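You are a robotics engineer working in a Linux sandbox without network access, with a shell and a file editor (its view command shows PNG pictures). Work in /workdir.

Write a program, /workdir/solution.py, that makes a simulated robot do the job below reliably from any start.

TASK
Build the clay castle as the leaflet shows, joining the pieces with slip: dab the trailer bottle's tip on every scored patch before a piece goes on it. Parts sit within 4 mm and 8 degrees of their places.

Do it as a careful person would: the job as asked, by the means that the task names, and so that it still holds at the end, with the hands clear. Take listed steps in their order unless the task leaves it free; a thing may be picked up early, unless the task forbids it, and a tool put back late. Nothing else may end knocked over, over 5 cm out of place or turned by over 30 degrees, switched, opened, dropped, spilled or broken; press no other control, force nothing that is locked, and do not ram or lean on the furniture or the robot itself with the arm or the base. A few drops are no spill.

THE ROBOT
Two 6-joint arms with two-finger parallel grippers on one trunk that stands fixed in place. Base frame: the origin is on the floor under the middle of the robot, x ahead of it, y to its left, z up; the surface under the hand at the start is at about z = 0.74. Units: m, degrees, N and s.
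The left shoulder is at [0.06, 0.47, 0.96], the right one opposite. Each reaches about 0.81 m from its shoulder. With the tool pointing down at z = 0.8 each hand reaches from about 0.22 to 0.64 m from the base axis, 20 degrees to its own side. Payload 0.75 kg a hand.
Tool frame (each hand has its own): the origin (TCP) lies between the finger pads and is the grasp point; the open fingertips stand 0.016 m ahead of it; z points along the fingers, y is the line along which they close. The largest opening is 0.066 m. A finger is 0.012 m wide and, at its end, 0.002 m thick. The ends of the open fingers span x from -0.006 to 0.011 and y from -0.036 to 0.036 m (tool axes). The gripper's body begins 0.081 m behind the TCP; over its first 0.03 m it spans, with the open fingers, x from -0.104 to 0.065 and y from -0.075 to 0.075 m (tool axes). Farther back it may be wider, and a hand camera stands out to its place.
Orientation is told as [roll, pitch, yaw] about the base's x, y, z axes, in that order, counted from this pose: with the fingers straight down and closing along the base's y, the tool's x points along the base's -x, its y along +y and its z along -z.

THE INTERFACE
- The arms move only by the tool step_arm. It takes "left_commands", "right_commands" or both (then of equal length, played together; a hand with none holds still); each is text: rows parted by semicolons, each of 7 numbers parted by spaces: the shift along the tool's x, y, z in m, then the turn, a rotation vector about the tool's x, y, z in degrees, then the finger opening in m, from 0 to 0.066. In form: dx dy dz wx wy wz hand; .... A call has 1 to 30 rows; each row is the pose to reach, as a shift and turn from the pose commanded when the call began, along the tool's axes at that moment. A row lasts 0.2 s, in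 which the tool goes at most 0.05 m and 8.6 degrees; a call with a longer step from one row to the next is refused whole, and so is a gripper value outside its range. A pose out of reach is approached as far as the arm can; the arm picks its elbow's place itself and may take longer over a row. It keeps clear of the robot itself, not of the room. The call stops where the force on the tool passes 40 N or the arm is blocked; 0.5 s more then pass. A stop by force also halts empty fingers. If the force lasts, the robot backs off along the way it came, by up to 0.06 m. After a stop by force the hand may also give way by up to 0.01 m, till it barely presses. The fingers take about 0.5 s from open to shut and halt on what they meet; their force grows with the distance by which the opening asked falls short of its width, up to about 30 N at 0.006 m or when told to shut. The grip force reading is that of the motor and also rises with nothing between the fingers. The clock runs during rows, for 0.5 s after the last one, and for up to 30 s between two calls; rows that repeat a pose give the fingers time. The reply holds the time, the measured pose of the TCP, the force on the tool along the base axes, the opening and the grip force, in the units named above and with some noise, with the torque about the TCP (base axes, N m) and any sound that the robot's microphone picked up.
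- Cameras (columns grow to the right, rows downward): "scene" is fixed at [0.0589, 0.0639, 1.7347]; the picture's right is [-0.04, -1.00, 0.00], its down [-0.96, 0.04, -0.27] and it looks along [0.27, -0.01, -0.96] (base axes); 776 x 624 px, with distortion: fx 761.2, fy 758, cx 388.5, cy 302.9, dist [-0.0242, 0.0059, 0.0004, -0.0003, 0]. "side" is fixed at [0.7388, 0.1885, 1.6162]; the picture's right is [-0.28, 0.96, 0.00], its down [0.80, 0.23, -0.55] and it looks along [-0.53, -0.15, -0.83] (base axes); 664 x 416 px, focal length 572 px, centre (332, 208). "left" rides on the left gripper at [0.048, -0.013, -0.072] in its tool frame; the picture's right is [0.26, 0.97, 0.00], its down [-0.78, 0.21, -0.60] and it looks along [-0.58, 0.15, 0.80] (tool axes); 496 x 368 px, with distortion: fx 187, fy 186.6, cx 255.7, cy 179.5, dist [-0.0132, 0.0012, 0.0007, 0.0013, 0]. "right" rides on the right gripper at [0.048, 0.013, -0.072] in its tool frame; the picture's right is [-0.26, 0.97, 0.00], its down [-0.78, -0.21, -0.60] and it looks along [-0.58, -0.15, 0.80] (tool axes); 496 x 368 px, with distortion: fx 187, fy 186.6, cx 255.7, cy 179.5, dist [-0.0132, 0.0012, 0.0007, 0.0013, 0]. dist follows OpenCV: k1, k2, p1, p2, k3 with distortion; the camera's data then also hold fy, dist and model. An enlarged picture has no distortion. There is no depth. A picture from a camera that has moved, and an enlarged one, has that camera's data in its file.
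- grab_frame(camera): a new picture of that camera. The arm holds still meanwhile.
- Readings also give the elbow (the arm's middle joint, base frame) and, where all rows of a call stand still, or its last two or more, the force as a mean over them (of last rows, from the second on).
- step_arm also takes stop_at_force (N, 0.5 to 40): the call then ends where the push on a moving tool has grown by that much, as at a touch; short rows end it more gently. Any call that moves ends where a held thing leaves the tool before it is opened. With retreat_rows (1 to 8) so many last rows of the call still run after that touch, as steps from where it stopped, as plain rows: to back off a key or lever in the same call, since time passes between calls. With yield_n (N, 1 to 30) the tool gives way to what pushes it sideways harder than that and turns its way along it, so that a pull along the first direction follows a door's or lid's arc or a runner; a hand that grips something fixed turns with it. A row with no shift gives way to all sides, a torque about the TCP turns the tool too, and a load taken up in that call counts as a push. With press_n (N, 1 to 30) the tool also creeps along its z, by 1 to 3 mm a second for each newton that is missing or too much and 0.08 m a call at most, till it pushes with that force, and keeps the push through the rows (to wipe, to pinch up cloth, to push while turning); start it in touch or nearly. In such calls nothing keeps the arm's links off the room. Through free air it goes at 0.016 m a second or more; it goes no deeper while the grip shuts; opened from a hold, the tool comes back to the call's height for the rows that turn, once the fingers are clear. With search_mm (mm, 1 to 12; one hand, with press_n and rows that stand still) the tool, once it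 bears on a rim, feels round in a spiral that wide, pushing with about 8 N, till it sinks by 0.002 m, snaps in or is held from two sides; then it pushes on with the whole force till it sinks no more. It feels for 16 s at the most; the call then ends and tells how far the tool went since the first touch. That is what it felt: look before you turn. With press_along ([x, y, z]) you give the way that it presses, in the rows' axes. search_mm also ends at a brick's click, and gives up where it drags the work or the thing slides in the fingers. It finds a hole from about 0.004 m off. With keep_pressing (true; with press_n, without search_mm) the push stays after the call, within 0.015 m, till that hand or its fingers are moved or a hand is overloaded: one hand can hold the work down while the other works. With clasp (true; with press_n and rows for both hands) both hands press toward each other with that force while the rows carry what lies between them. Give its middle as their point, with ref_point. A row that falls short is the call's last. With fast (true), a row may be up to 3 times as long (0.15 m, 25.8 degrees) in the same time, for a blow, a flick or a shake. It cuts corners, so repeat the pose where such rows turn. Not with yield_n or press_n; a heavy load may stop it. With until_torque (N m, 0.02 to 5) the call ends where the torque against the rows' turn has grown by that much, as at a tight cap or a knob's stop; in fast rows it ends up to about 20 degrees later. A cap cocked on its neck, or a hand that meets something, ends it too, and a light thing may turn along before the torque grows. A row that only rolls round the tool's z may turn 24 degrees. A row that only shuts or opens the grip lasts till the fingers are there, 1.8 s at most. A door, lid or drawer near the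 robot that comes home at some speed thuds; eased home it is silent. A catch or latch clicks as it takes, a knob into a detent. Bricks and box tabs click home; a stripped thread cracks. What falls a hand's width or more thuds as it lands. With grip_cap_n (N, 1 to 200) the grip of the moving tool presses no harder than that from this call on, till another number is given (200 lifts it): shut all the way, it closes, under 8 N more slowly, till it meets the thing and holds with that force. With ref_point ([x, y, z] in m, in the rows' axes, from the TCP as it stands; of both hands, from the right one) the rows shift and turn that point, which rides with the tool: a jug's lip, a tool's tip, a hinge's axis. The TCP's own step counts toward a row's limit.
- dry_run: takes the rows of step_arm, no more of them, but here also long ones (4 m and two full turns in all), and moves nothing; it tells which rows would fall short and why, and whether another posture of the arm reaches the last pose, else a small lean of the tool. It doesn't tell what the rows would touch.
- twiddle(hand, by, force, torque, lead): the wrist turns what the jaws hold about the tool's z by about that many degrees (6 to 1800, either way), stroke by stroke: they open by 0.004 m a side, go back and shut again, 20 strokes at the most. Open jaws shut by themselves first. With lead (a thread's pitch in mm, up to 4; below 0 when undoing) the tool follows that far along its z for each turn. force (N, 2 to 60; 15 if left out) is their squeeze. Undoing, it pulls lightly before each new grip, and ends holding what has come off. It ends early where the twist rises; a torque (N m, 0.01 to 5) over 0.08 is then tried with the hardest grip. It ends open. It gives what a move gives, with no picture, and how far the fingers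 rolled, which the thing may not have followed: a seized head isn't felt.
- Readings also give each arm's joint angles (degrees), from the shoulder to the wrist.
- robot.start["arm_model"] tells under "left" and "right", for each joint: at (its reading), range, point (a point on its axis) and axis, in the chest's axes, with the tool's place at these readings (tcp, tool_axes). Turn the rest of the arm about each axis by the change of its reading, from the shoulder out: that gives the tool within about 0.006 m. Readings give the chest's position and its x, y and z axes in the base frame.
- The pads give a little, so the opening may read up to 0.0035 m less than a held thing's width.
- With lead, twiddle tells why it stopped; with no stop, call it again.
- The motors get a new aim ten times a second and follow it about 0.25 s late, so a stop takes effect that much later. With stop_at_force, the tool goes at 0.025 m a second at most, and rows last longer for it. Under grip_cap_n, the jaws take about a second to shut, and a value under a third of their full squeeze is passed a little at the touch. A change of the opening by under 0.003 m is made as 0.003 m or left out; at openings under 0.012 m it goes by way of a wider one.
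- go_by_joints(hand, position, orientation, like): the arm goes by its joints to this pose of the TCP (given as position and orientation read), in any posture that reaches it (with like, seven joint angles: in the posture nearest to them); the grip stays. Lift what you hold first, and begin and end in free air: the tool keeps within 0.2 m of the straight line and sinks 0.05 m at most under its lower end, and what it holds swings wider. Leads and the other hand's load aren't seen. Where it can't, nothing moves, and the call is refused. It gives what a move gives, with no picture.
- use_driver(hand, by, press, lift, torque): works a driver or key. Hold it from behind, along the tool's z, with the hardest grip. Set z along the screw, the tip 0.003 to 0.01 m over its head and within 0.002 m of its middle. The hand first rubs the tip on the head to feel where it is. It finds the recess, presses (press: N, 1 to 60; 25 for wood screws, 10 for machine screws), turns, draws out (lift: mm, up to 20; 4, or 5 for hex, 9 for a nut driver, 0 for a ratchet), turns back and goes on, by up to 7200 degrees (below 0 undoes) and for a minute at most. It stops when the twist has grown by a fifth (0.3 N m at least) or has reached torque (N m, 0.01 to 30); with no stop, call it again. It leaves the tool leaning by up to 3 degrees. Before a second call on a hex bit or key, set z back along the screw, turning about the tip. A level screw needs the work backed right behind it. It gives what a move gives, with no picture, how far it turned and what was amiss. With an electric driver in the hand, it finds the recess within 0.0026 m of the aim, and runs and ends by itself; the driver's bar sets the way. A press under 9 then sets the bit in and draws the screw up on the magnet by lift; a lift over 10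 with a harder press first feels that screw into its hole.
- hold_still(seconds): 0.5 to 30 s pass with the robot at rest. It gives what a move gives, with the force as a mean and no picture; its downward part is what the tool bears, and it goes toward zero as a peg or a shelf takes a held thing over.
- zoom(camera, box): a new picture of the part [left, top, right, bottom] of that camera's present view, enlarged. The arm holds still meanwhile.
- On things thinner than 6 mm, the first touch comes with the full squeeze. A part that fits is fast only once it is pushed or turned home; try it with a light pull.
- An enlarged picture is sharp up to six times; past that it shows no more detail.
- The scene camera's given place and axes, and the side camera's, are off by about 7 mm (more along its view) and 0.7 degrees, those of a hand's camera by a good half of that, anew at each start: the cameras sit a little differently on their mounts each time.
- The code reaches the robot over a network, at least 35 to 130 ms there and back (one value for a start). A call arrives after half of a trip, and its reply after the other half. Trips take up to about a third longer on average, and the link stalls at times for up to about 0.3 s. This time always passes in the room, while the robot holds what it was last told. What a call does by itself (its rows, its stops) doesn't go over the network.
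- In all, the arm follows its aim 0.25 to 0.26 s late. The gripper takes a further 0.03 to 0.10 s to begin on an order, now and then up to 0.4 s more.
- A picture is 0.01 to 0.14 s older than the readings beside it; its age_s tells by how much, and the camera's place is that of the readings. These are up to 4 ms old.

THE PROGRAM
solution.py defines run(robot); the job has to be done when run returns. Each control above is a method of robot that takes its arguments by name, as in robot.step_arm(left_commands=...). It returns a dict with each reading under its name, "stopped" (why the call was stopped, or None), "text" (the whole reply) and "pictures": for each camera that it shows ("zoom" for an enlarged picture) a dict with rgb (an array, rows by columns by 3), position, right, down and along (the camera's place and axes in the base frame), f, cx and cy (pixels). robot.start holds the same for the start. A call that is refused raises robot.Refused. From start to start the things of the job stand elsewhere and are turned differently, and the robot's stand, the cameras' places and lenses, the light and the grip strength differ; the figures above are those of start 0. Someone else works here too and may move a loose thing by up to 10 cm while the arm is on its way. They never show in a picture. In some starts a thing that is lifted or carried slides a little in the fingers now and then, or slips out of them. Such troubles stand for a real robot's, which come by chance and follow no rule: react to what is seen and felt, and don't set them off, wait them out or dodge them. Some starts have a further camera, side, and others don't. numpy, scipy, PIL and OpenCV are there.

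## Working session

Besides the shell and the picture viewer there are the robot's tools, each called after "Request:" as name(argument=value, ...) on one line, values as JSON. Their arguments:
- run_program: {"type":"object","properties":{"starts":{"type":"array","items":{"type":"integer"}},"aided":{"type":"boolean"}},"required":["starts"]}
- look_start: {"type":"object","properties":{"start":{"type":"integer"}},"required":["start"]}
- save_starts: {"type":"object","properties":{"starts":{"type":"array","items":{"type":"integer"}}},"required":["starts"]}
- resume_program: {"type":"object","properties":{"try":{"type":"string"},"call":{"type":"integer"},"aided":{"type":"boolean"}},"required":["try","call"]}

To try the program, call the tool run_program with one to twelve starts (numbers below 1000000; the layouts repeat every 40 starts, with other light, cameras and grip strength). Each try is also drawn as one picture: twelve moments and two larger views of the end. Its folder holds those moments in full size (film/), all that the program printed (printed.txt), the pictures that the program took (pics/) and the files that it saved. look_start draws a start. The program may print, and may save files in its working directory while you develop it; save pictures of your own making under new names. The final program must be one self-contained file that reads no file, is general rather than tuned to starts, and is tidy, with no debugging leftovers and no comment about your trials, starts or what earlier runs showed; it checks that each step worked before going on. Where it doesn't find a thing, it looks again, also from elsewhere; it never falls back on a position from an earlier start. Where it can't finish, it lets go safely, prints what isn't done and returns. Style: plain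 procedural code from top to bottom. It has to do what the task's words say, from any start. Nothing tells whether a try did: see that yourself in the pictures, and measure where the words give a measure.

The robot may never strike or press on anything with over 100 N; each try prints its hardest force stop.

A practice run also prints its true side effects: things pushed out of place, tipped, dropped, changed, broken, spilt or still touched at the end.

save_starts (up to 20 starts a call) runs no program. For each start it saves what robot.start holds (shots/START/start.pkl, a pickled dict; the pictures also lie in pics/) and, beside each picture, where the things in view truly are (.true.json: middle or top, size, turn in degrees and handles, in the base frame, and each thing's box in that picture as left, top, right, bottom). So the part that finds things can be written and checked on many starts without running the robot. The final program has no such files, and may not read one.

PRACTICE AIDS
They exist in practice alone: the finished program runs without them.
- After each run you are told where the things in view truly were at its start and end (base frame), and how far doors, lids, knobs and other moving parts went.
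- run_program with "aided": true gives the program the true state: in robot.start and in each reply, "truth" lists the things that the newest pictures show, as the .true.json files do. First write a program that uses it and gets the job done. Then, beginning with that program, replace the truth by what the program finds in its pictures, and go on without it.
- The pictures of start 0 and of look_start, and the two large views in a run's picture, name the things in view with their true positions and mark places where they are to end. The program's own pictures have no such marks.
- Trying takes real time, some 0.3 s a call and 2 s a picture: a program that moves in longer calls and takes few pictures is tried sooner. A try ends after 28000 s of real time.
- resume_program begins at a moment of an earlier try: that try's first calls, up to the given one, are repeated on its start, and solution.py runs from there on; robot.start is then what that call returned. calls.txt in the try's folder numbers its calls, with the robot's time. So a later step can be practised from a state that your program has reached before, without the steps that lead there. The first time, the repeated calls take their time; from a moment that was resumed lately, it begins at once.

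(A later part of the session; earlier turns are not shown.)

Request:
run_program(starts=[6084,6095,6096,6097,6098,6100,6101,6103,6105,6106,6109,6111], aided=true)

```text
start 6084: the program ran to its end; ended at 1076 s after 550 calls; force stops 0; side effects: none; picture: runs/060_start6084/film.png
truly, at the start (base frame, m): castle floor middle [0.417, -0.135, 0.753], turned -90.0 degrees; gate wall middle [0.372, 0.055, 0.776], turned -90.0 degrees; window wall middle [0.444, 0.04, 0.776], turned -90.0 degrees; short wall middle [0.358, 0.238, 0.744], turned 145.0 degrees; round tower middle [0.476, 0.165, 0.783], turned 74.0 degrees; cone roof middle [0.278, -0.224, 0.769], turned 72.0 degrees; short wall middle [0.342, -0.187, 0.776], turned -148.0 degrees; round tower middle [0.248, -0.006, 0.783], turned 64.0 degrees; cone roof middle [0.268, -0.302, 0.769], turned -65.0 degrees; battlement roof middle [0.395, -0.304, 0.758], turned 178.0 degrees; square turret middle [0.508, -0.342, 0.754], turned 99.0 degrees; pyramid spire middle [0.315, -0.426, 0.765], turned 134.0 degrees; slip trailer bottle middle [0.393, -0.42, 0.829], turned -90.0 degrees; trailer stand middle [0.393, -0.42, 0.786], turned -90.0 degrees; clay pieces board middle [0.364, -0.135, 0.744], turned -90.0 degrees; wire scoring tool middle [0.523, 0.159, 0.746], turned -86.0 degrees
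truly, at the end (base frame, m): castle floor middle [0.417, -0.135, 0.753], turned -90.0 degrees; gate wall middle [0.401, -0.136, 0.786], turned -90.0 degrees; window wall middle [0.447, -0.134, 0.786], turned -89.0 degrees; short wall middle [0.424, -0.171, 0.786], turned 180.0 degrees; round tower middle [0.423, -0.204, 0.793], turned 103.0 degrees; cone roof middle [0.424, -0.066, 0.849], turned 131.0 degrees; short wall middle [0.423, -0.1, 0.786], turned 180.0 degrees; round tower middle [0.424, -0.067, 0.793], turned -167.0 degrees; cone roof middle [0.424, -0.204, 0.849], turned -111.0 degrees; battlement roof middle [0.424, -0.135, 0.823], turned -90.0 degrees; square turret middle [0.425, -0.136, 0.838], turned -90.0 degrees; pyramid spire middle [0.425, -0.136, 0.87], turned 179.0 degrees; slip trailer bottle middle [0.386, -0.424, 0.829], turned -90.0 degrees; trailer stand middle [0.387, -0.423, 0.786], turned -91.0 degrees; black engobe brush middle [0.518, 0.6, 0.746], turned -88.0 degrees; slip brush middle [0.518, 0.37, 0.746], turned -93.0 degrees

start 6095: the program ran to its end; ended at 981 s after 506 calls; force stops 0; side effects: none; picture: runs/060_start6095/film.png
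truly, at the start (base frame, m): castle floor middle [0.468, -0.02, 0.753], turned -90.0 degrees; gate wall middle [0.423, 0.17, 0.776], turned -90.0 degrees; window wall middle [0.495, 0.155, 0.776], turned -90.0 degrees; short wall middle [0.503, 0.254, 0.776], turned -75.0 degrees; round tower middle [0.385, -0.028, 0.783], turned -151.0 degrees; cone roof middle [0.317, -0.029, 0.769], turned 164.0 degrees; short wall middle [0.385, 0.163, 0.776], turned 79.0 degrees; round tower middle [0.301, 0.036, 0.783], turned -54.0 degrees; cone roof middle [0.326, -0.285, 0.769], turned -50.0 degrees; battlement roof middle [0.508, -0.196, 0.758], turned 162.0 degrees; square turret middle [0.388, 0.293, 0.762], turned -49.0 degrees; pyramid spire middle [0.31, 0.162, 0.765], turned -132.0 degrees; slip trailer bottle middle [0.445, -0.305, 0.829], turned -90.0 degrees; wire scoring tool middle [0.573, 0.259, 0.746], turned -86.0 degrees; clay pieces board middle [0.415, -0.02, 0.744], turned -90.0 degrees; trailer stand middle [0.445, -0.305, 0.786], turned -90.0 degrees
truly, at the end (base frame, m): castle floor middle [0.469, -0.02, 0.753], turned -90.0 degrees; gate wall middle [0.453, -0.019, 0.786], turned 91.0 degrees; window wall middle [0.499, -0.02, 0.786], turned -89.0 degrees; short wall middle [0.475, -0.058, 0.786], turned -180.0 degrees; round tower middle [0.476, 0.047, 0.794], turned 132.0 degrees; cone roof middle [0.473, 0.049, 0.849], turned 117.0 degrees; short wall middle [0.474, 0.019, 0.787], turned -1.0 degrees; round tower middle [0.474, -0.088, 0.793], turned -99.0 degrees; cone roof middle [0.473, -0.086, 0.849], turned -33.0 degrees; battlement roof middle [0.473, -0.02, 0.824], turned -91.0 degrees; square turret middle [0.474, -0.018, 0.838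], turned 179.0 degrees; pyramid spire middle [0.474, -0.019, 0.869], turned -91.0 degrees; slip trailer bottle middle [0.444, -0.304, 0.829], turned -88.0 degrees; black engobe brush middle [0.568, 0.7, 0.746], turned -88.0 degrees; trailer stand middle [0.445, -0.305, 0.786], turned -90.0 degrees; slip brush middle [0.568, 0.47, 0.746], turned -93.0 degrees
truly, parts that move: right table drawer slides from 0 (shut) to 320 (open) mm: 0 at the start, 0 to 0 on the way, 0 at the end

start 6096: the program ran to its end; ended at 1068 s after 454 calls; force stops 0; side effects: none; picture: runs/060_start6096/film.png
truly, at the start (base frame, m): castle floor middle [0.397, -0.168, 0.753], turned 93.0 degrees; gate wall middle [0.323, 0.02, 0.776], turned -90.0 degrees; window wall middle [0.395, 0.005, 0.776], turned -90.0 degrees; short wall middle [0.307, -0.277, 0.776], turned 99.0 degrees; round tower middle [0.215, 0.207, 0.758], turned 0.0 degrees; cone roof middle [0.215, -0.137, 0.769], turned 55.0 degrees; short wall middle [0.424, 0.098, 0.776], turned -37.0 degrees; round tower middle [0.255, 0.067, 0.783], turned 20.0 degrees; cone roof middle [0.272, -0.368, 0.769], turned -68.0 degrees; battlement roof middle [0.375, -0.348, 0.758], turned -90.0 degrees; square turret middle [0.212, -0.058, 0.762], turned -150.0 degrees; pyramid spire middle [0.306, -0.19, 0.765], turned -27.0 degrees; slip trailer bottle middle [0.345, -0.455, 0.829], turned -90.0 degrees; clay pieces board middle [0.315, -0.17, 0.744], turned -90.0 degrees; wire scoring tool middle [0.473, 0.109, 0.746], turned -86.0 degrees; trailer stand middle [0.345, -0.455, 0.786], turned -90.0 degrees
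truly, at the end (base frame, m): castle floor middle [0.398, -0.167, 0.753], turned 93.0 degrees; gate wall middle [0.413, -0.166, 0.786], turned -87.0 degrees; window wall middle [0.369, -0.168, 0.786], turned -87.0 degrees; short wall middle [0.393, -0.205, 0.786], turned 2.0 degrees; round tower middle [0.215, 0.207, 0.758], turned 0.0 degrees; cone roof middle [0.215, -0.137, 0.769], turned 55.0 degrees; short wall middle [0.39, -0.131, 0.786], turned -178.0 degrees; round tower middle [0.255, 0.067, 0.783], turned 20.0 degrees; cone roof middle [0.272, -0.368, 0.769], turned -68.0 degrees; battlement roof middle [0.391, -0.168, 0.823], turned -87.0 degrees; square turret middle [0.391, -0.168, 0.838], turned 93.0 degrees; pyramid spire middle [0.306, -0.19, 0.765], turned -27.0 degrees; slip trailer bottle middle [0.344, -0.459, 0.829], turned -91.0 degrees; trailer stand middle [0.344, -0.457, 0.786], turned -90.0 degrees; wire scoring tool middle [0.473, 0.109, 0.746], turned -86.0 degrees; slip brush middle [0.468, 0.32, 0.746], turned -93.0 degrees
598 s: no grasp takes the tower to its place
642 s: no grasp takes the tower to its place
682 s: no grasp takes the tower to its place
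724 s: no grasp takes the tower to its place
766 s: no grasp takes the tower to its place
809 s: no grasp takes the tower to its place
852 s: no grasp takes the tower to its place
894 s: no grasp takes the tower to its place
938 s: no grasp takes the tower to its place
981 s: no grasp takes the tower to its place
1024 s: no grasp takes the tower to its place
1067 s: no grasp takes the tower to its place

start 6097: the program ran to its end; ended at 941 s after 492 calls; force stops 0; side effects: none; picture: runs/060_start6097/film.png
truly, at the start (base frame, m): castle floor middle [0.418, -0.02, 0.753], turned -90.0 degrees; gate wall middle [0.373, 0.17, 0.776], turned -90.0 degrees; window wall middle [0.445, 0.155, 0.776], turned -90.0 degrees; short wall middle [0.318, -0.13, 0.776], turned -19.0 degrees; round tower middle [0.477, 0.353, 0.758], turned 177.0 degrees; cone roof middle [0.28, -0.318, 0.769], turned -1.0 degrees; short wall middle [0.303, 0.145, 0.776], turned -109.0 degrees; round tower middle [0.265, 0.216, 0.783], turned -72.0 degrees; cone roof middle [0.273, -0.222, 0.769], turned 28.0 degrees; battlement roof middle [0.43, -0.175, 0.758], turned 93.0 degrees; square turret middle [0.251, -0.012, 0.762], turned 57.0 degrees; pyramid spire middle [0.277, 0.041, 0.765], turned -95.0 degrees; slip trailer bottle middle [0.395, -0.305, 0.829], turned -90.0 degrees; trailer stand middle [0.395, -0.305, 0.786], turned -90.0 degrees; clay pieces board middle [0.365, -0.02, 0.744], turned -90.0 degrees; castle leaflet middle [0.622, -0.04, 0.873], turned -90.0 degrees
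truly, at the end (base frame, m): castle floor middle [0.418, -0.02, 0.753], turned -90.0 degrees; gate wall middle [0.401, -0.019, 0.786], turned -89.0 degrees; window wall middle [0.447, -0.019, 0.786], turned -90.0 degrees; short wall middle [0.423, -0.056, 0.786], turned -1.0 degrees; round tower middle [0.424, -0.088, 0.794], turned 169.0 degrees; cone roof middle [0.424, -0.087, 0.849], turned 13.0 degrees; short wall middle [0.425, 0.018, 0.786], turned 179.0 degrees; round tower middle [0.423, 0.048, 0.793], turned 138.0 degrees; cone roof middle [0.422, 0.048, 0.849], turned -46.0 degrees; battlement roof middle [0.423, -0.019, 0.824], turned 90.0 degrees; square turret middle [0.423, -0.019, 0.838], turned 0.0 degrees; pyramid spire middle [0.423, -0.018, 0.869], turned -90.0 degrees; slip trailer bottle middle [0.392, -0.306, 0.829], turned -91.0 degrees; black engobe brush middle [0.518, 0.7, 0.746], turned -88.0 degrees; slip brush middle [0.518, 0.47, 0.746], turned -93.0 degrees; trailer stand middle [0.392, -0.306, 0.786], turned -90.0 degrees

start 6098: the program ran to its end; ended at 1026 s after 508 calls; force stops 0; side effects: none; picture: runs/060_start6098/film.png
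truly, at the start (base frame, m): castle floor middle [0.469, 0.03, 0.753], turned -90.0 degrees; gate wall middle [0.423, 0.22, 0.776], turned -90.0 degrees; window wall middle [0.495, 0.205, 0.776], turned -90.0 degrees; short wall middle [0.403, 0.355, 0.776], turned -150.0 degrees; round tower middle [0.308, 0.243, 0.783], turned 16.0 degrees; cone roof middle [0.364, -0.261, 0.769], turned 170.0 degrees; short wall middle [0.303, 0.091, 0.776], turned 89.0 degrees; round tower middle [0.339, 0.305, 0.783], turned -175.0 degrees; cone roof middle [0.304, -0.159, 0.769], turned 15.0 degrees; battlement roof middle [0.509, -0.128, 0.758], turned -169.0 degrees; square turret middle [0.411, -0.115, 0.762], turned -113.0 degrees; pyramid spire middle [0.399, -0.188, 0.765], turned 19.0 degrees; slip trailer bottle middle [0.445, -0.255, 0.829], turned -90.0 degrees; clay pieces board middle [0.415, 0.03, 0.744], turned -90.0 degrees; wire scoring tool middle [0.573, 0.309, 0.746], turned -86.0 degrees; trailer stand middle [0.445, -0.255, 0.786], turned -90.0 degrees
truly, at the end (base frame, m): castle floor middle [0.469, 0.03, 0.753], turned -90.0 degrees; gate wall middle [0.452, 0.031, 0.786], turned 90.0 degrees; window wall middle [0.497, 0.031, 0.786], turned 91.0 degrees; short wall middle [0.475, -0.008, 0.786], turned 0.0 degrees; round tower middle [0.475, 0.098, 0.794], turned -133.0 degrees; cone roof middle [0.476, -0.04, 0.849], turned -70.0 degrees; short wall middle [0.474, 0.067, 0.786], turned 0.0 degrees; round tower middle [0.475, -0.038, 0.794], turned -13.0 degrees; cone roof middle [0.475, 0.098, 0.849], turned 15.0 degrees; battlement roof middle [0.474, 0.03, 0.823], turned -90.0 degrees; square turret middle [0.475, 0.031, 0.838], turned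 0.0 degrees; pyramid spire middle [0.475, 0.03, 0.869], turned 90.0 degrees; slip brush middle [0.568, 0.52, 0.746], turned -93.0 degrees; black engobe brush middle [0.568, 0.75, 0.746], turned -88.0 degrees; slip trailer bottle middle [0.443, -0.256, 0.829], turned -85.0 degrees; trailer stand middle [0.443, -0.256, 0.786], turned -91.0 degrees
truly, parts that move: right table drawer slides from 0 (shut) to 320 (open) mm: 0 at the start, 0 to 0 on the way, 0 at the end

start 6100: the program ran to its end; ended at 1028 s after 531 calls; force stops 0; side effects: none; picture: runs/060_start6100/film.png
truly, at the start (base frame, m): castle floor middle [0.445, -0.156, 0.753], turned 92.0 degrees; gate wall middle [0.423, 0.07, 0.776], turned -90.0 degrees; window wall middle [0.495, 0.055, 0.776], turned -90.0 degrees; short wall middle [0.322, 0.112, 0.776], turned 14.0 degrees; round tower middle [0.573, 0.205, 0.768], turned 102.0 degrees; cone roof middle [0.33, -0.251, 0.769], turned -20.0 degrees; short wall middle [0.304, 0.15, 0.776], turned -122.0 degrees; round tower middle [0.373, 0.197, 0.783], turned 121.0 degrees; cone roof middle [0.309, -0.413, 0.769], turned -99.0 degrees; battlement roof middle [0.461, -0.319, 0.758], turned -12.0 degrees; square turret middle [0.348, 0.03, 0.762], turned 155.0 degrees; pyramid spire middle [0.304, -0.168, 0.765], turned -18.0 degrees; slip trailer bottle middle [0.445, -0.405, 0.829], turned -90.0 degrees; trailer stand middle [0.445, -0.405, 0.786], turned -90.0 degrees; clay pieces board middle [0.415, -0.12, 0.744], turned -90.0 degrees; wire scoring tool middle [0.568, 0.159, 0.746], turned -86.0 degrees
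truly, at the end (base frame, m): castle floor middle [0.445, -0.156, 0.753], turned 92.0 degrees; gate wall middle [0.463, -0.152, 0.786], turned -87.0 degrees; window wall middle [0.416, -0.155, 0.786], turned -88.0 degrees; short wall middle [0.441, -0.194, 0.786], turned -179.0 degrees; round tower middle [0.436, -0.09, 0.793], turned -32.0 degrees; cone roof middle [0.442, -0.223, 0.849], turned -77.0 degrees; short wall middle [0.438, -0.119, 0.786], turned -178.0 degrees; round tower middle [0.441, -0.224, 0.794], turned 137.0 degrees; cone roof middle [0.436, -0.088, 0.849], turned -67.0 degrees; battlement roof middle [0.438, -0.153, 0.823], turned 92.0 degrees; square turret middle [0.438, -0.155, 0.837], turned 92.0 degrees; pyramid spire middle [0.438, -0.154, 0.869], turned 2.0 degrees; slip trailer bottle middle [0.444, -0.406, 0.829], turned -89.0 degrees; trailer stand middle [0.444, -0.405, 0.786], turned -90.0 degrees; black engobe brush middle [0.568, 0.6, 0.746], turned -88.0 degrees; slip brush middle [0.568, 0.37, 0.746], turned -93.0 degrees

start 6101: the program ran to its end; ended at 1058 s after 532 calls; force stops 0; side effects: none; picture: runs/060_start6101/film.png
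truly, at the start (base frame, m): castle floor middle [0.468, -0.02, 0.753], turned -90.0 degrees; gate wall middle [0.423, 0.17, 0.776], turned -90.0 degrees; window wall middle [0.495, 0.155, 0.776], turned -90.0 degrees; short wall middle [0.302, 0.281, 0.776], turned 27.0 degrees; round tower middle [0.315, 0.163, 0.783], turned 26.0 degrees; cone roof middle [0.375, -0.311, 0.769], turned 91.0 degrees; short wall middle [0.353, 0.299, 0.776], turned 14.0 degrees; round tower middle [0.357, 0.254, 0.783], turned -94.0 degrees; cone roof middle [0.312, -0.261, 0.769], turned 97.0 degrees; battlement roof middle [0.513, -0.188, 0.758], turned -65.0 degrees; square turret middle [0.401, -0.157, 0.762], turned -63.0 degrees; pyramid spire middle [0.359, 0.013, 0.765], turned 170.0 degrees; clay pieces board middle [0.415, -0.02, 0.744], turned -90.0 degrees; slip trailer bottle middle [0.445, -0.305, 0.829], turned -90.0 degrees; trailer stand middle [0.445, -0.305, 0.786], turned -90.0 degrees; castle leaflet middle [0.672, -0.04, 0.873], turned -90.0 degrees
truly, at the end (base frame, m): castle floor middle [0.468, -0.02, 0.753], turned -90.0 degrees; gate wall middle [0.452, -0.02, 0.786], turned 90.0 degrees; window wall middle [0.497, -0.019, 0.786], turned -90.0 degrees; short wall middle [0.475, -0.057, 0.786], turned 179.0 degrees; round tower middle [0.474, 0.05, 0.794], turned 115.0 degrees; cone roof middle [0.474, -0.09, 0.849], turned 121.0 degrees; short wall middle [0.474, 0.02, 0.786], turned 180.0 degrees; round tower middle [0.473, -0.09, 0.793], turned 55.0 degrees; cone roof middle [0.475, 0.048, 0.849], turned -52.0 degrees; battlement roof middle [0.474, -0.021, 0.823], turned 91.0 degrees; square turret middle [0.474, -0.021, 0.838], turned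 -89.0 degrees; pyramid spire middle [0.475, -0.021, 0.869], turned 179.0 degrees; slip trailer bottle middle [0.439, -0.308, 0.829], turned -90.0 degrees; black engobe brush middle [0.568, 0.7, 0.746], turned -88.0 degrees; trailer stand middle [0.44, -0.308, 0.786], turned -91.0 degrees; slip brush middle [0.568, 0.47, 0.746], turned -93.0 degrees
truly, parts that move: right table drawer slides from 0 (shut) to 320 (open) mm: 0 at the start, 0 to 0 on the way, 0 at the end

start 6103: the program ran to its end; ended at 843 s after 394 calls; force stops 0; side effects: none; picture: runs/060_start6103/film.png
truly, at the start (base frame, m): castle floor middle [0.373, -0.069, 0.753], turned -91.0 degrees; gate wall middle [0.331, 0.122, 0.776], turned -91.0 degrees; window wall middle [0.403, 0.106, 0.776], turned -91.0 degrees; short wall middle [0.262, -0.006, 0.776], turned 117.0 degrees; round tower middle [0.419, 0.231, 0.783], turned -26.0 degrees; cone roof middle [0.205, -0.203, 0.769], turned -162.0 degrees; short wall middle [0.209, 0.08, 0.776], turned -135.0 degrees; round tower middle [0.271, 0.248, 0.783], turned 104.0 degrees; cone roof middle [0.246, -0.277, 0.769], turned 140.0 degrees; battlement roof middle [0.342, -0.264, 0.758], turned 160.0 degrees; square turret middle [0.211, -0.021, 0.762], turned -22.0 degrees; pyramid spire middle [0.21, -0.115, 0.765], turned 36.0 degrees; slip trailer bottle middle [0.345, -0.353, 0.829], turned -91.0 degrees; trailer stand middle [0.345, -0.353, 0.786], turned -91.0 degrees; clay pieces board middle [0.32, -0.068, 0.744], turned -91.0 degrees; castle leaflet middle [0.572, -0.09, 0.873], turned -90.0 degrees
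truly, at the end (base frame, m): castle floor middle [0.372, -0.07, 0.753], turned -91.0 degrees; gate wall middle [0.331, 0.122, 0.776], turned -91.0 degrees; window wall middle [0.401, -0.071, 0.786], turned -90.0 degrees; short wall middle [0.38, -0.032, 0.787], turned 178.0 degrees; round tower middle [0.374, 0.201, 0.783], turned -7.0 degrees; cone roof middle [0.206, -0.203, 0.769], turned -162.0 degrees; short wall middle [0.209, 0.08, 0.776], turned -135.0 degrees; round tower middle [0.271, 0.248, 0.783], turned 104.0 degrees; cone roof middle [0.246, -0.276, 0.769], turned 140.0 degrees; battlement roof middle [0.342, -0.264, 0.758], turned 160.0 degrees; square turret middle [0.211, -0.021, 0.762], turned -22.0 degrees; pyramid spire middle [0.21, -0.115, 0.765], turned 36.0 degrees; clay pieces board middle [0.32, -0.068, 0.744], turned -91.0 degrees; wire scoring tool middle [0.473, 0.209, 0.746], turned -86.0 degrees; black engobe brush middle [0.468, 0.65, 0.746], turned -88.0 degrees; slip brush middle [0.468, 0.42, 0.746], turned -93.0 degrees
352 s: the right arm stopped: out of reach
371 s: the right arm stopped: out of reach
391 s: the right arm stopped: out of reach
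409 s: the right arm stopped: out of reach
429 s: the right arm stopped: out of reach
726 s: the right arm stopped: out of reach
746 s: the right arm stopped: out of reach
765 s: the right arm stopped: out of reach
784 s: the right arm stopped: out of reach
804 s: the right arm stopped: out of reach
824 s: the right arm stopped: out of reach
843 s: the right arm stopped: out of reach

start 6105: the program ran to its end; ended at 952 s after 511 calls; force stops 0; side effects: none; picture: runs/060_start6105/film.png
truly, at the start (base frame, m): castle floor middle [0.493, -0.026, 0.753], turned 100.0 degrees; gate wall middle [0.423, 0.17, 0.776], turned -90.0 degrees; window wall middle [0.495, 0.155, 0.776], turned -90.0 degrees; short wall middle [0.383, 0.04, 0.776], turned 78.0 degrees; round tower middle [0.494, 0.245, 0.783], turned -56.0 degrees; cone roof middle [0.385, -0.155, 0.769], turned -120.0 degrees; short wall middle [0.308, -0.014, 0.776], turned 132.0 degrees; round tower middle [0.333, 0.058, 0.783], turned 97.0 degrees; cone roof middle [0.312, -0.192, 0.769], turned 82.0 degrees; battlement roof middle [0.475, -0.198, 0.758], turned -90.0 degrees; square turret middle [0.323, 0.155, 0.762], turned -6.0 degrees; pyramid spire middle [0.38, 0.14, 0.765], turned 157.0 degrees; slip trailer bottle middle [0.445, -0.305, 0.829], turned -90.0 degrees; clay pieces board middle [0.415, -0.02, 0.744], turned -90.0 degrees; trailer stand middle [0.445, -0.305, 0.786], turned -90.0 degrees; wire scoring tool middle [0.573, 0.259, 0.746], turned -86.0 degrees
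truly, at the end (base frame, m): castle floor middle [0.493, -0.027, 0.753], turned 100.0 degrees; gate wall middle [0.509, -0.023, 0.786], turned 101.0 degrees; window wall middle [0.464, -0.031, 0.786], turned -79.0 degrees; short wall middle [0.493, -0.064, 0.786], turned 10.0 degrees; round tower middle [0.474, 0.04, 0.793], turned 92.0 degrees; cone roof middle [0.498, -0.095, 0.849], turned -51.0 degrees; short wall middle [0.48, 0.009, 0.786], turned 10.0 degrees; round tower middle [0.499, -0.096, 0.794], turned 135.0 degrees; cone roof middle [0.472, 0.039, 0.849], turned 167.0 degrees; battlement roof middle [0.487, -0.028, 0.824], turned 99.0 degrees; square turret middle [0.486, -0.028, 0.838], turned 100.0 degrees; pyramid spire middle [0.486, -0.028, 0.869], turned -169.0 degrees; slip trailer bottle middle [0.444, -0.306, 0.829], turned -87.0 degrees; black engobe brush middle [0.568, 0.7, 0.746], turned -88.0 degrees; trailer stand middle [0.443, -0.306, 0.786], turned -90.0 degrees; slip brush middle [0.568, 0.47, 0.746], turned -93.0 degrees
truly, parts that move: right table drawer slides from 0 (shut) to 320 (open) mm: 0 at the start, 0 to 0 on the way, 0 at the end
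756 s: the left hand lost its hold

start 6106: the program ran to its end; ended at 990 s after 512 calls; force stops 0; side effects: none; picture: runs/060_start6106/film.png
truly, at the start (base frame, m): castle floor middle [0.468, -0.12, 0.753], turned -90.0 degrees; gate wall middle [0.423, 0.07, 0.776], turned -90.0 degrees; window wall middle [0.495, 0.055, 0.776], turned -90.0 degrees; short wall middle [0.411, 0.145, 0.776], turned -52.0 degrees; round tower middle [0.357, 0.106, 0.783], turned -17.0 degrees; cone roof middle [0.32, -0.244, 0.769], turned 139.0 degrees; short wall middle [0.459, 0.036, 0.776], turned -44.0 degrees; round tower middle [0.379, 0.267, 0.757], turned -177.0 degrees; cone roof middle [0.338, -0.386, 0.769], turned -15.0 degrees; battlement roof middle [0.411, -0.287, 0.758], turned -2.0 degrees; square turret middle [0.307, -0.026, 0.762], turned -122.0 degrees; pyramid spire middle [0.31, -0.122, 0.765], turned -102.0 degrees; slip trailer bottle middle [0.445, -0.405, 0.829], turned -90.0 degrees; clay pieces board middle [0.415, -0.12, 0.744], turned -90.0 degrees; wire scoring tool middle [0.573, 0.159, 0.746], turned -86.0 degrees; trailer stand middle [0.445, -0.405, 0.786], turned -90.0 degrees
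truly, at the end (base frame, m): castle floor middle [0.468, -0.12, 0.753], turned -90.0 degrees; gate wall middle [0.453, -0.118, 0.786], turned -90.0 degrees; window wall middle [0.496, -0.118, 0.786], turned -90.0 degrees; short wall middle [0.474, -0.157, 0.786], turned 179.0 degrees; round tower middle [0.475, -0.051, 0.794], turned -136.0 degrees; cone roof middle [0.475, -0.052, 0.85], turned -161.0 degrees; short wall middle [0.474, -0.082, 0.786], turned -2.0 degrees; round tower middle [0.474, -0.189, 0.793], turned 49.0 degrees; cone roof middle [0.475, -0.189, 0.849], turned 31.0 degrees; battlement roof middle [0.474, -0.12, 0.824], turned 90.0 degrees; square turret middle [0.474, -0.12, 0.838], turned 179.0 degrees; pyramid spire middle [0.474, -0.12, 0.869], turned 180.0 degrees; slip trailer bottle middle [0.444, -0.406, 0.829], turned -99.0 degrees; trailer stand middle [0.444, -0.405, 0.786], turned -89.0 degrees; black engobe brush middle [0.568, 0.6, 0.746], turned -88.0 degrees; slip brush middle [0.568, 0.37, 0.746], turned -93.0 degrees
truly, parts that move: right table drawer slides from 0 (shut) to 320 (open) mm: 0 at the start, 0 to 0 on the way, 0 at the end

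start 6109: the program ran to its end; ended at 1187 s after 600 calls; force stops 0; side effects: none; picture: runs/060_start6109/film.png
truly, at the start (base frame, m): castle floor middle [0.472, -0.054, 0.753], turned -89.0 degrees; gate wall middle [0.423, 0.135, 0.776], turned -89.0 degrees; window wall middle [0.495, 0.121, 0.776], turned -89.0 degrees; short wall middle [0.347, 0.266, 0.776], turned -136.0 degrees; round tower middle [0.573, 0.244, 0.768], turned -104.0 degrees; cone roof middle [0.333, -0.264, 0.769], turned -71.0 degrees; short wall middle [0.339, -0.072, 0.776], turned -69.0 degrees; round tower middle [0.413, 0.269, 0.783], turned 163.0 degrees; cone roof middle [0.347, -0.358, 0.769], turned 67.0 degrees; battlement roof middle [0.453, -0.218, 0.758], turned 150.0 degrees; square turret middle [0.481, 0.219, 0.762], turned -175.0 degrees; pyramid spire middle [0.337, -0.136, 0.765], turned -84.0 degrees; slip trailer bottle middle [0.453, -0.339, 0.829], turned -89.0 degrees; clay pieces board middle [0.418, -0.055, 0.744], turned -89.0 degrees; trailer stand middle [0.453, -0.339, 0.786], turned -89.0 degrees; wire scoring tool middle [0.565, 0.208, 0.746], turned -86.0 degrees
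truly, at the end (base frame, m): castle floor middle [0.471, -0.053, 0.753], turned -89.0 degrees; gate wall middle [0.455, -0.052, 0.786], turned -89.0 degrees; window wall middle [0.502, -0.052, 0.786], turned -89.0 degrees; short wall middle [0.478, -0.089, 0.786], turned -180.0 degrees; round tower middle [0.477, 0.015, 0.793], turned -113.0 degrees; cone roof middle [0.477, 0.016, 0.849], turned 65.0 degrees; short wall middle [0.475, -0.016, 0.786], turned -180.0 degrees; round tower middle [0.478, -0.122, 0.793], turned -159.0 degrees; cone roof middle [0.478, -0.122, 0.849], turned 24.0 degrees; battlement roof middle [0.478, -0.054, 0.824], turned -89.0 degrees; square turret middle [0.479, -0.053, 0.838], turned 91.0 degrees; pyramid spire middle [0.477, -0.053, 0.869], turned 1.0 degrees; slip trailer bottle middle [0.446, -0.343, 0.829], turned -94.0 degrees; trailer stand middle [0.446, -0.342, 0.786], turned -86.0 degrees; black engobe brush middle [0.568, 0.65, 0.746], turned -88.0 degrees; slip brush middle [0.568, 0.42, 0.746], turned -93.0 degrees
641 s: the turret is not where the left hand expected it
1066 s: the right hand lost its hold

start 6111: the program ran to its end; ended at 1046 s after 547 calls; force stops 0; side effects: none; picture: runs/060_start6111/film.png
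truly, at the start (base frame, m): castle floor middle [0.468, -0.02, 0.753], turned -90.0 degrees; gate wall middle [0.423, 0.17, 0.776], turned -90.0 degrees; window wall middle [0.495, 0.155, 0.776], turned -90.0 degrees; short wall middle [0.308, 0.005, 0.776], turned 131.0 degrees; round tower middle [0.332, 0.302, 0.783], turned -28.0 degrees; cone roof middle [0.318, -0.151, 0.769], turned 0.0 degrees; short wall middle [0.365, 0.081, 0.776], turned -136.0 degrees; round tower middle [0.513, 0.278, 0.783], turned -152.0 degrees; cone roof middle [0.338, -0.282, 0.769], turned 5.0 degrees; battlement roof middle [0.475, -0.198, 0.758], turned -90.0 degrees; square turret middle [0.554, 0.212, 0.759], turned -102.0 degrees; pyramid spire middle [0.329, -0.075, 0.765], turned 56.0 degrees; slip trailer bottle middle [0.445, -0.305, 0.829], turned -90.0 degrees; clay pieces board middle [0.415, -0.02, 0.744], turned -90.0 degrees; trailer stand middle [0.445, -0.305, 0.786], turned -90.0 degrees; castle leaflet middle [0.672, -0.04, 0.873], turned -90.0 degrees
truly, at the end (base frame, m): castle floor middle [0.468, -0.021, 0.753], turned -90.0 degrees; gate wall middle [0.452, -0.02, 0.786], turned 90.0 degrees; window wall middle [0.497, -0.023, 0.786], turned -89.0 degrees; short wall middle [0.476, -0.057, 0.787], turned 178.0 degrees; round tower middle [0.474, -0.089, 0.794], turned -43.0 degrees; cone roof middle [0.473, 0.048, 0.849], turned -12.0 degrees; short wall middle [0.474, 0.017, 0.786], turned 179.0 degrees; round tower middle [0.473, 0.048, 0.793], turned 58.0 degrees; cone roof middle [0.473, -0.089, 0.849], turned -11.0 degrees; battlement roof middle [0.475, -0.02, 0.824], turned 88.0 degrees; square turret middle [0.475, -0.02, 0.838],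 turned -180.0 degrees; pyramid spire middle [0.474, -0.02, 0.87], turned 0.0 degrees; slip trailer bottle middle [0.443, -0.309, 0.829], turned -93.0 degrees; trailer stand middle [0.443, -0.307, 0.786], turned -91.0 degrees; slip brush middle [0.568, 0.47, 0.746], turned -93.0 degrees
truly, parts that move: right table drawer slides from 0 (shut) to 320 (open) mm: 0 at the start, 0 to 0 on the way, 0 at the end
```

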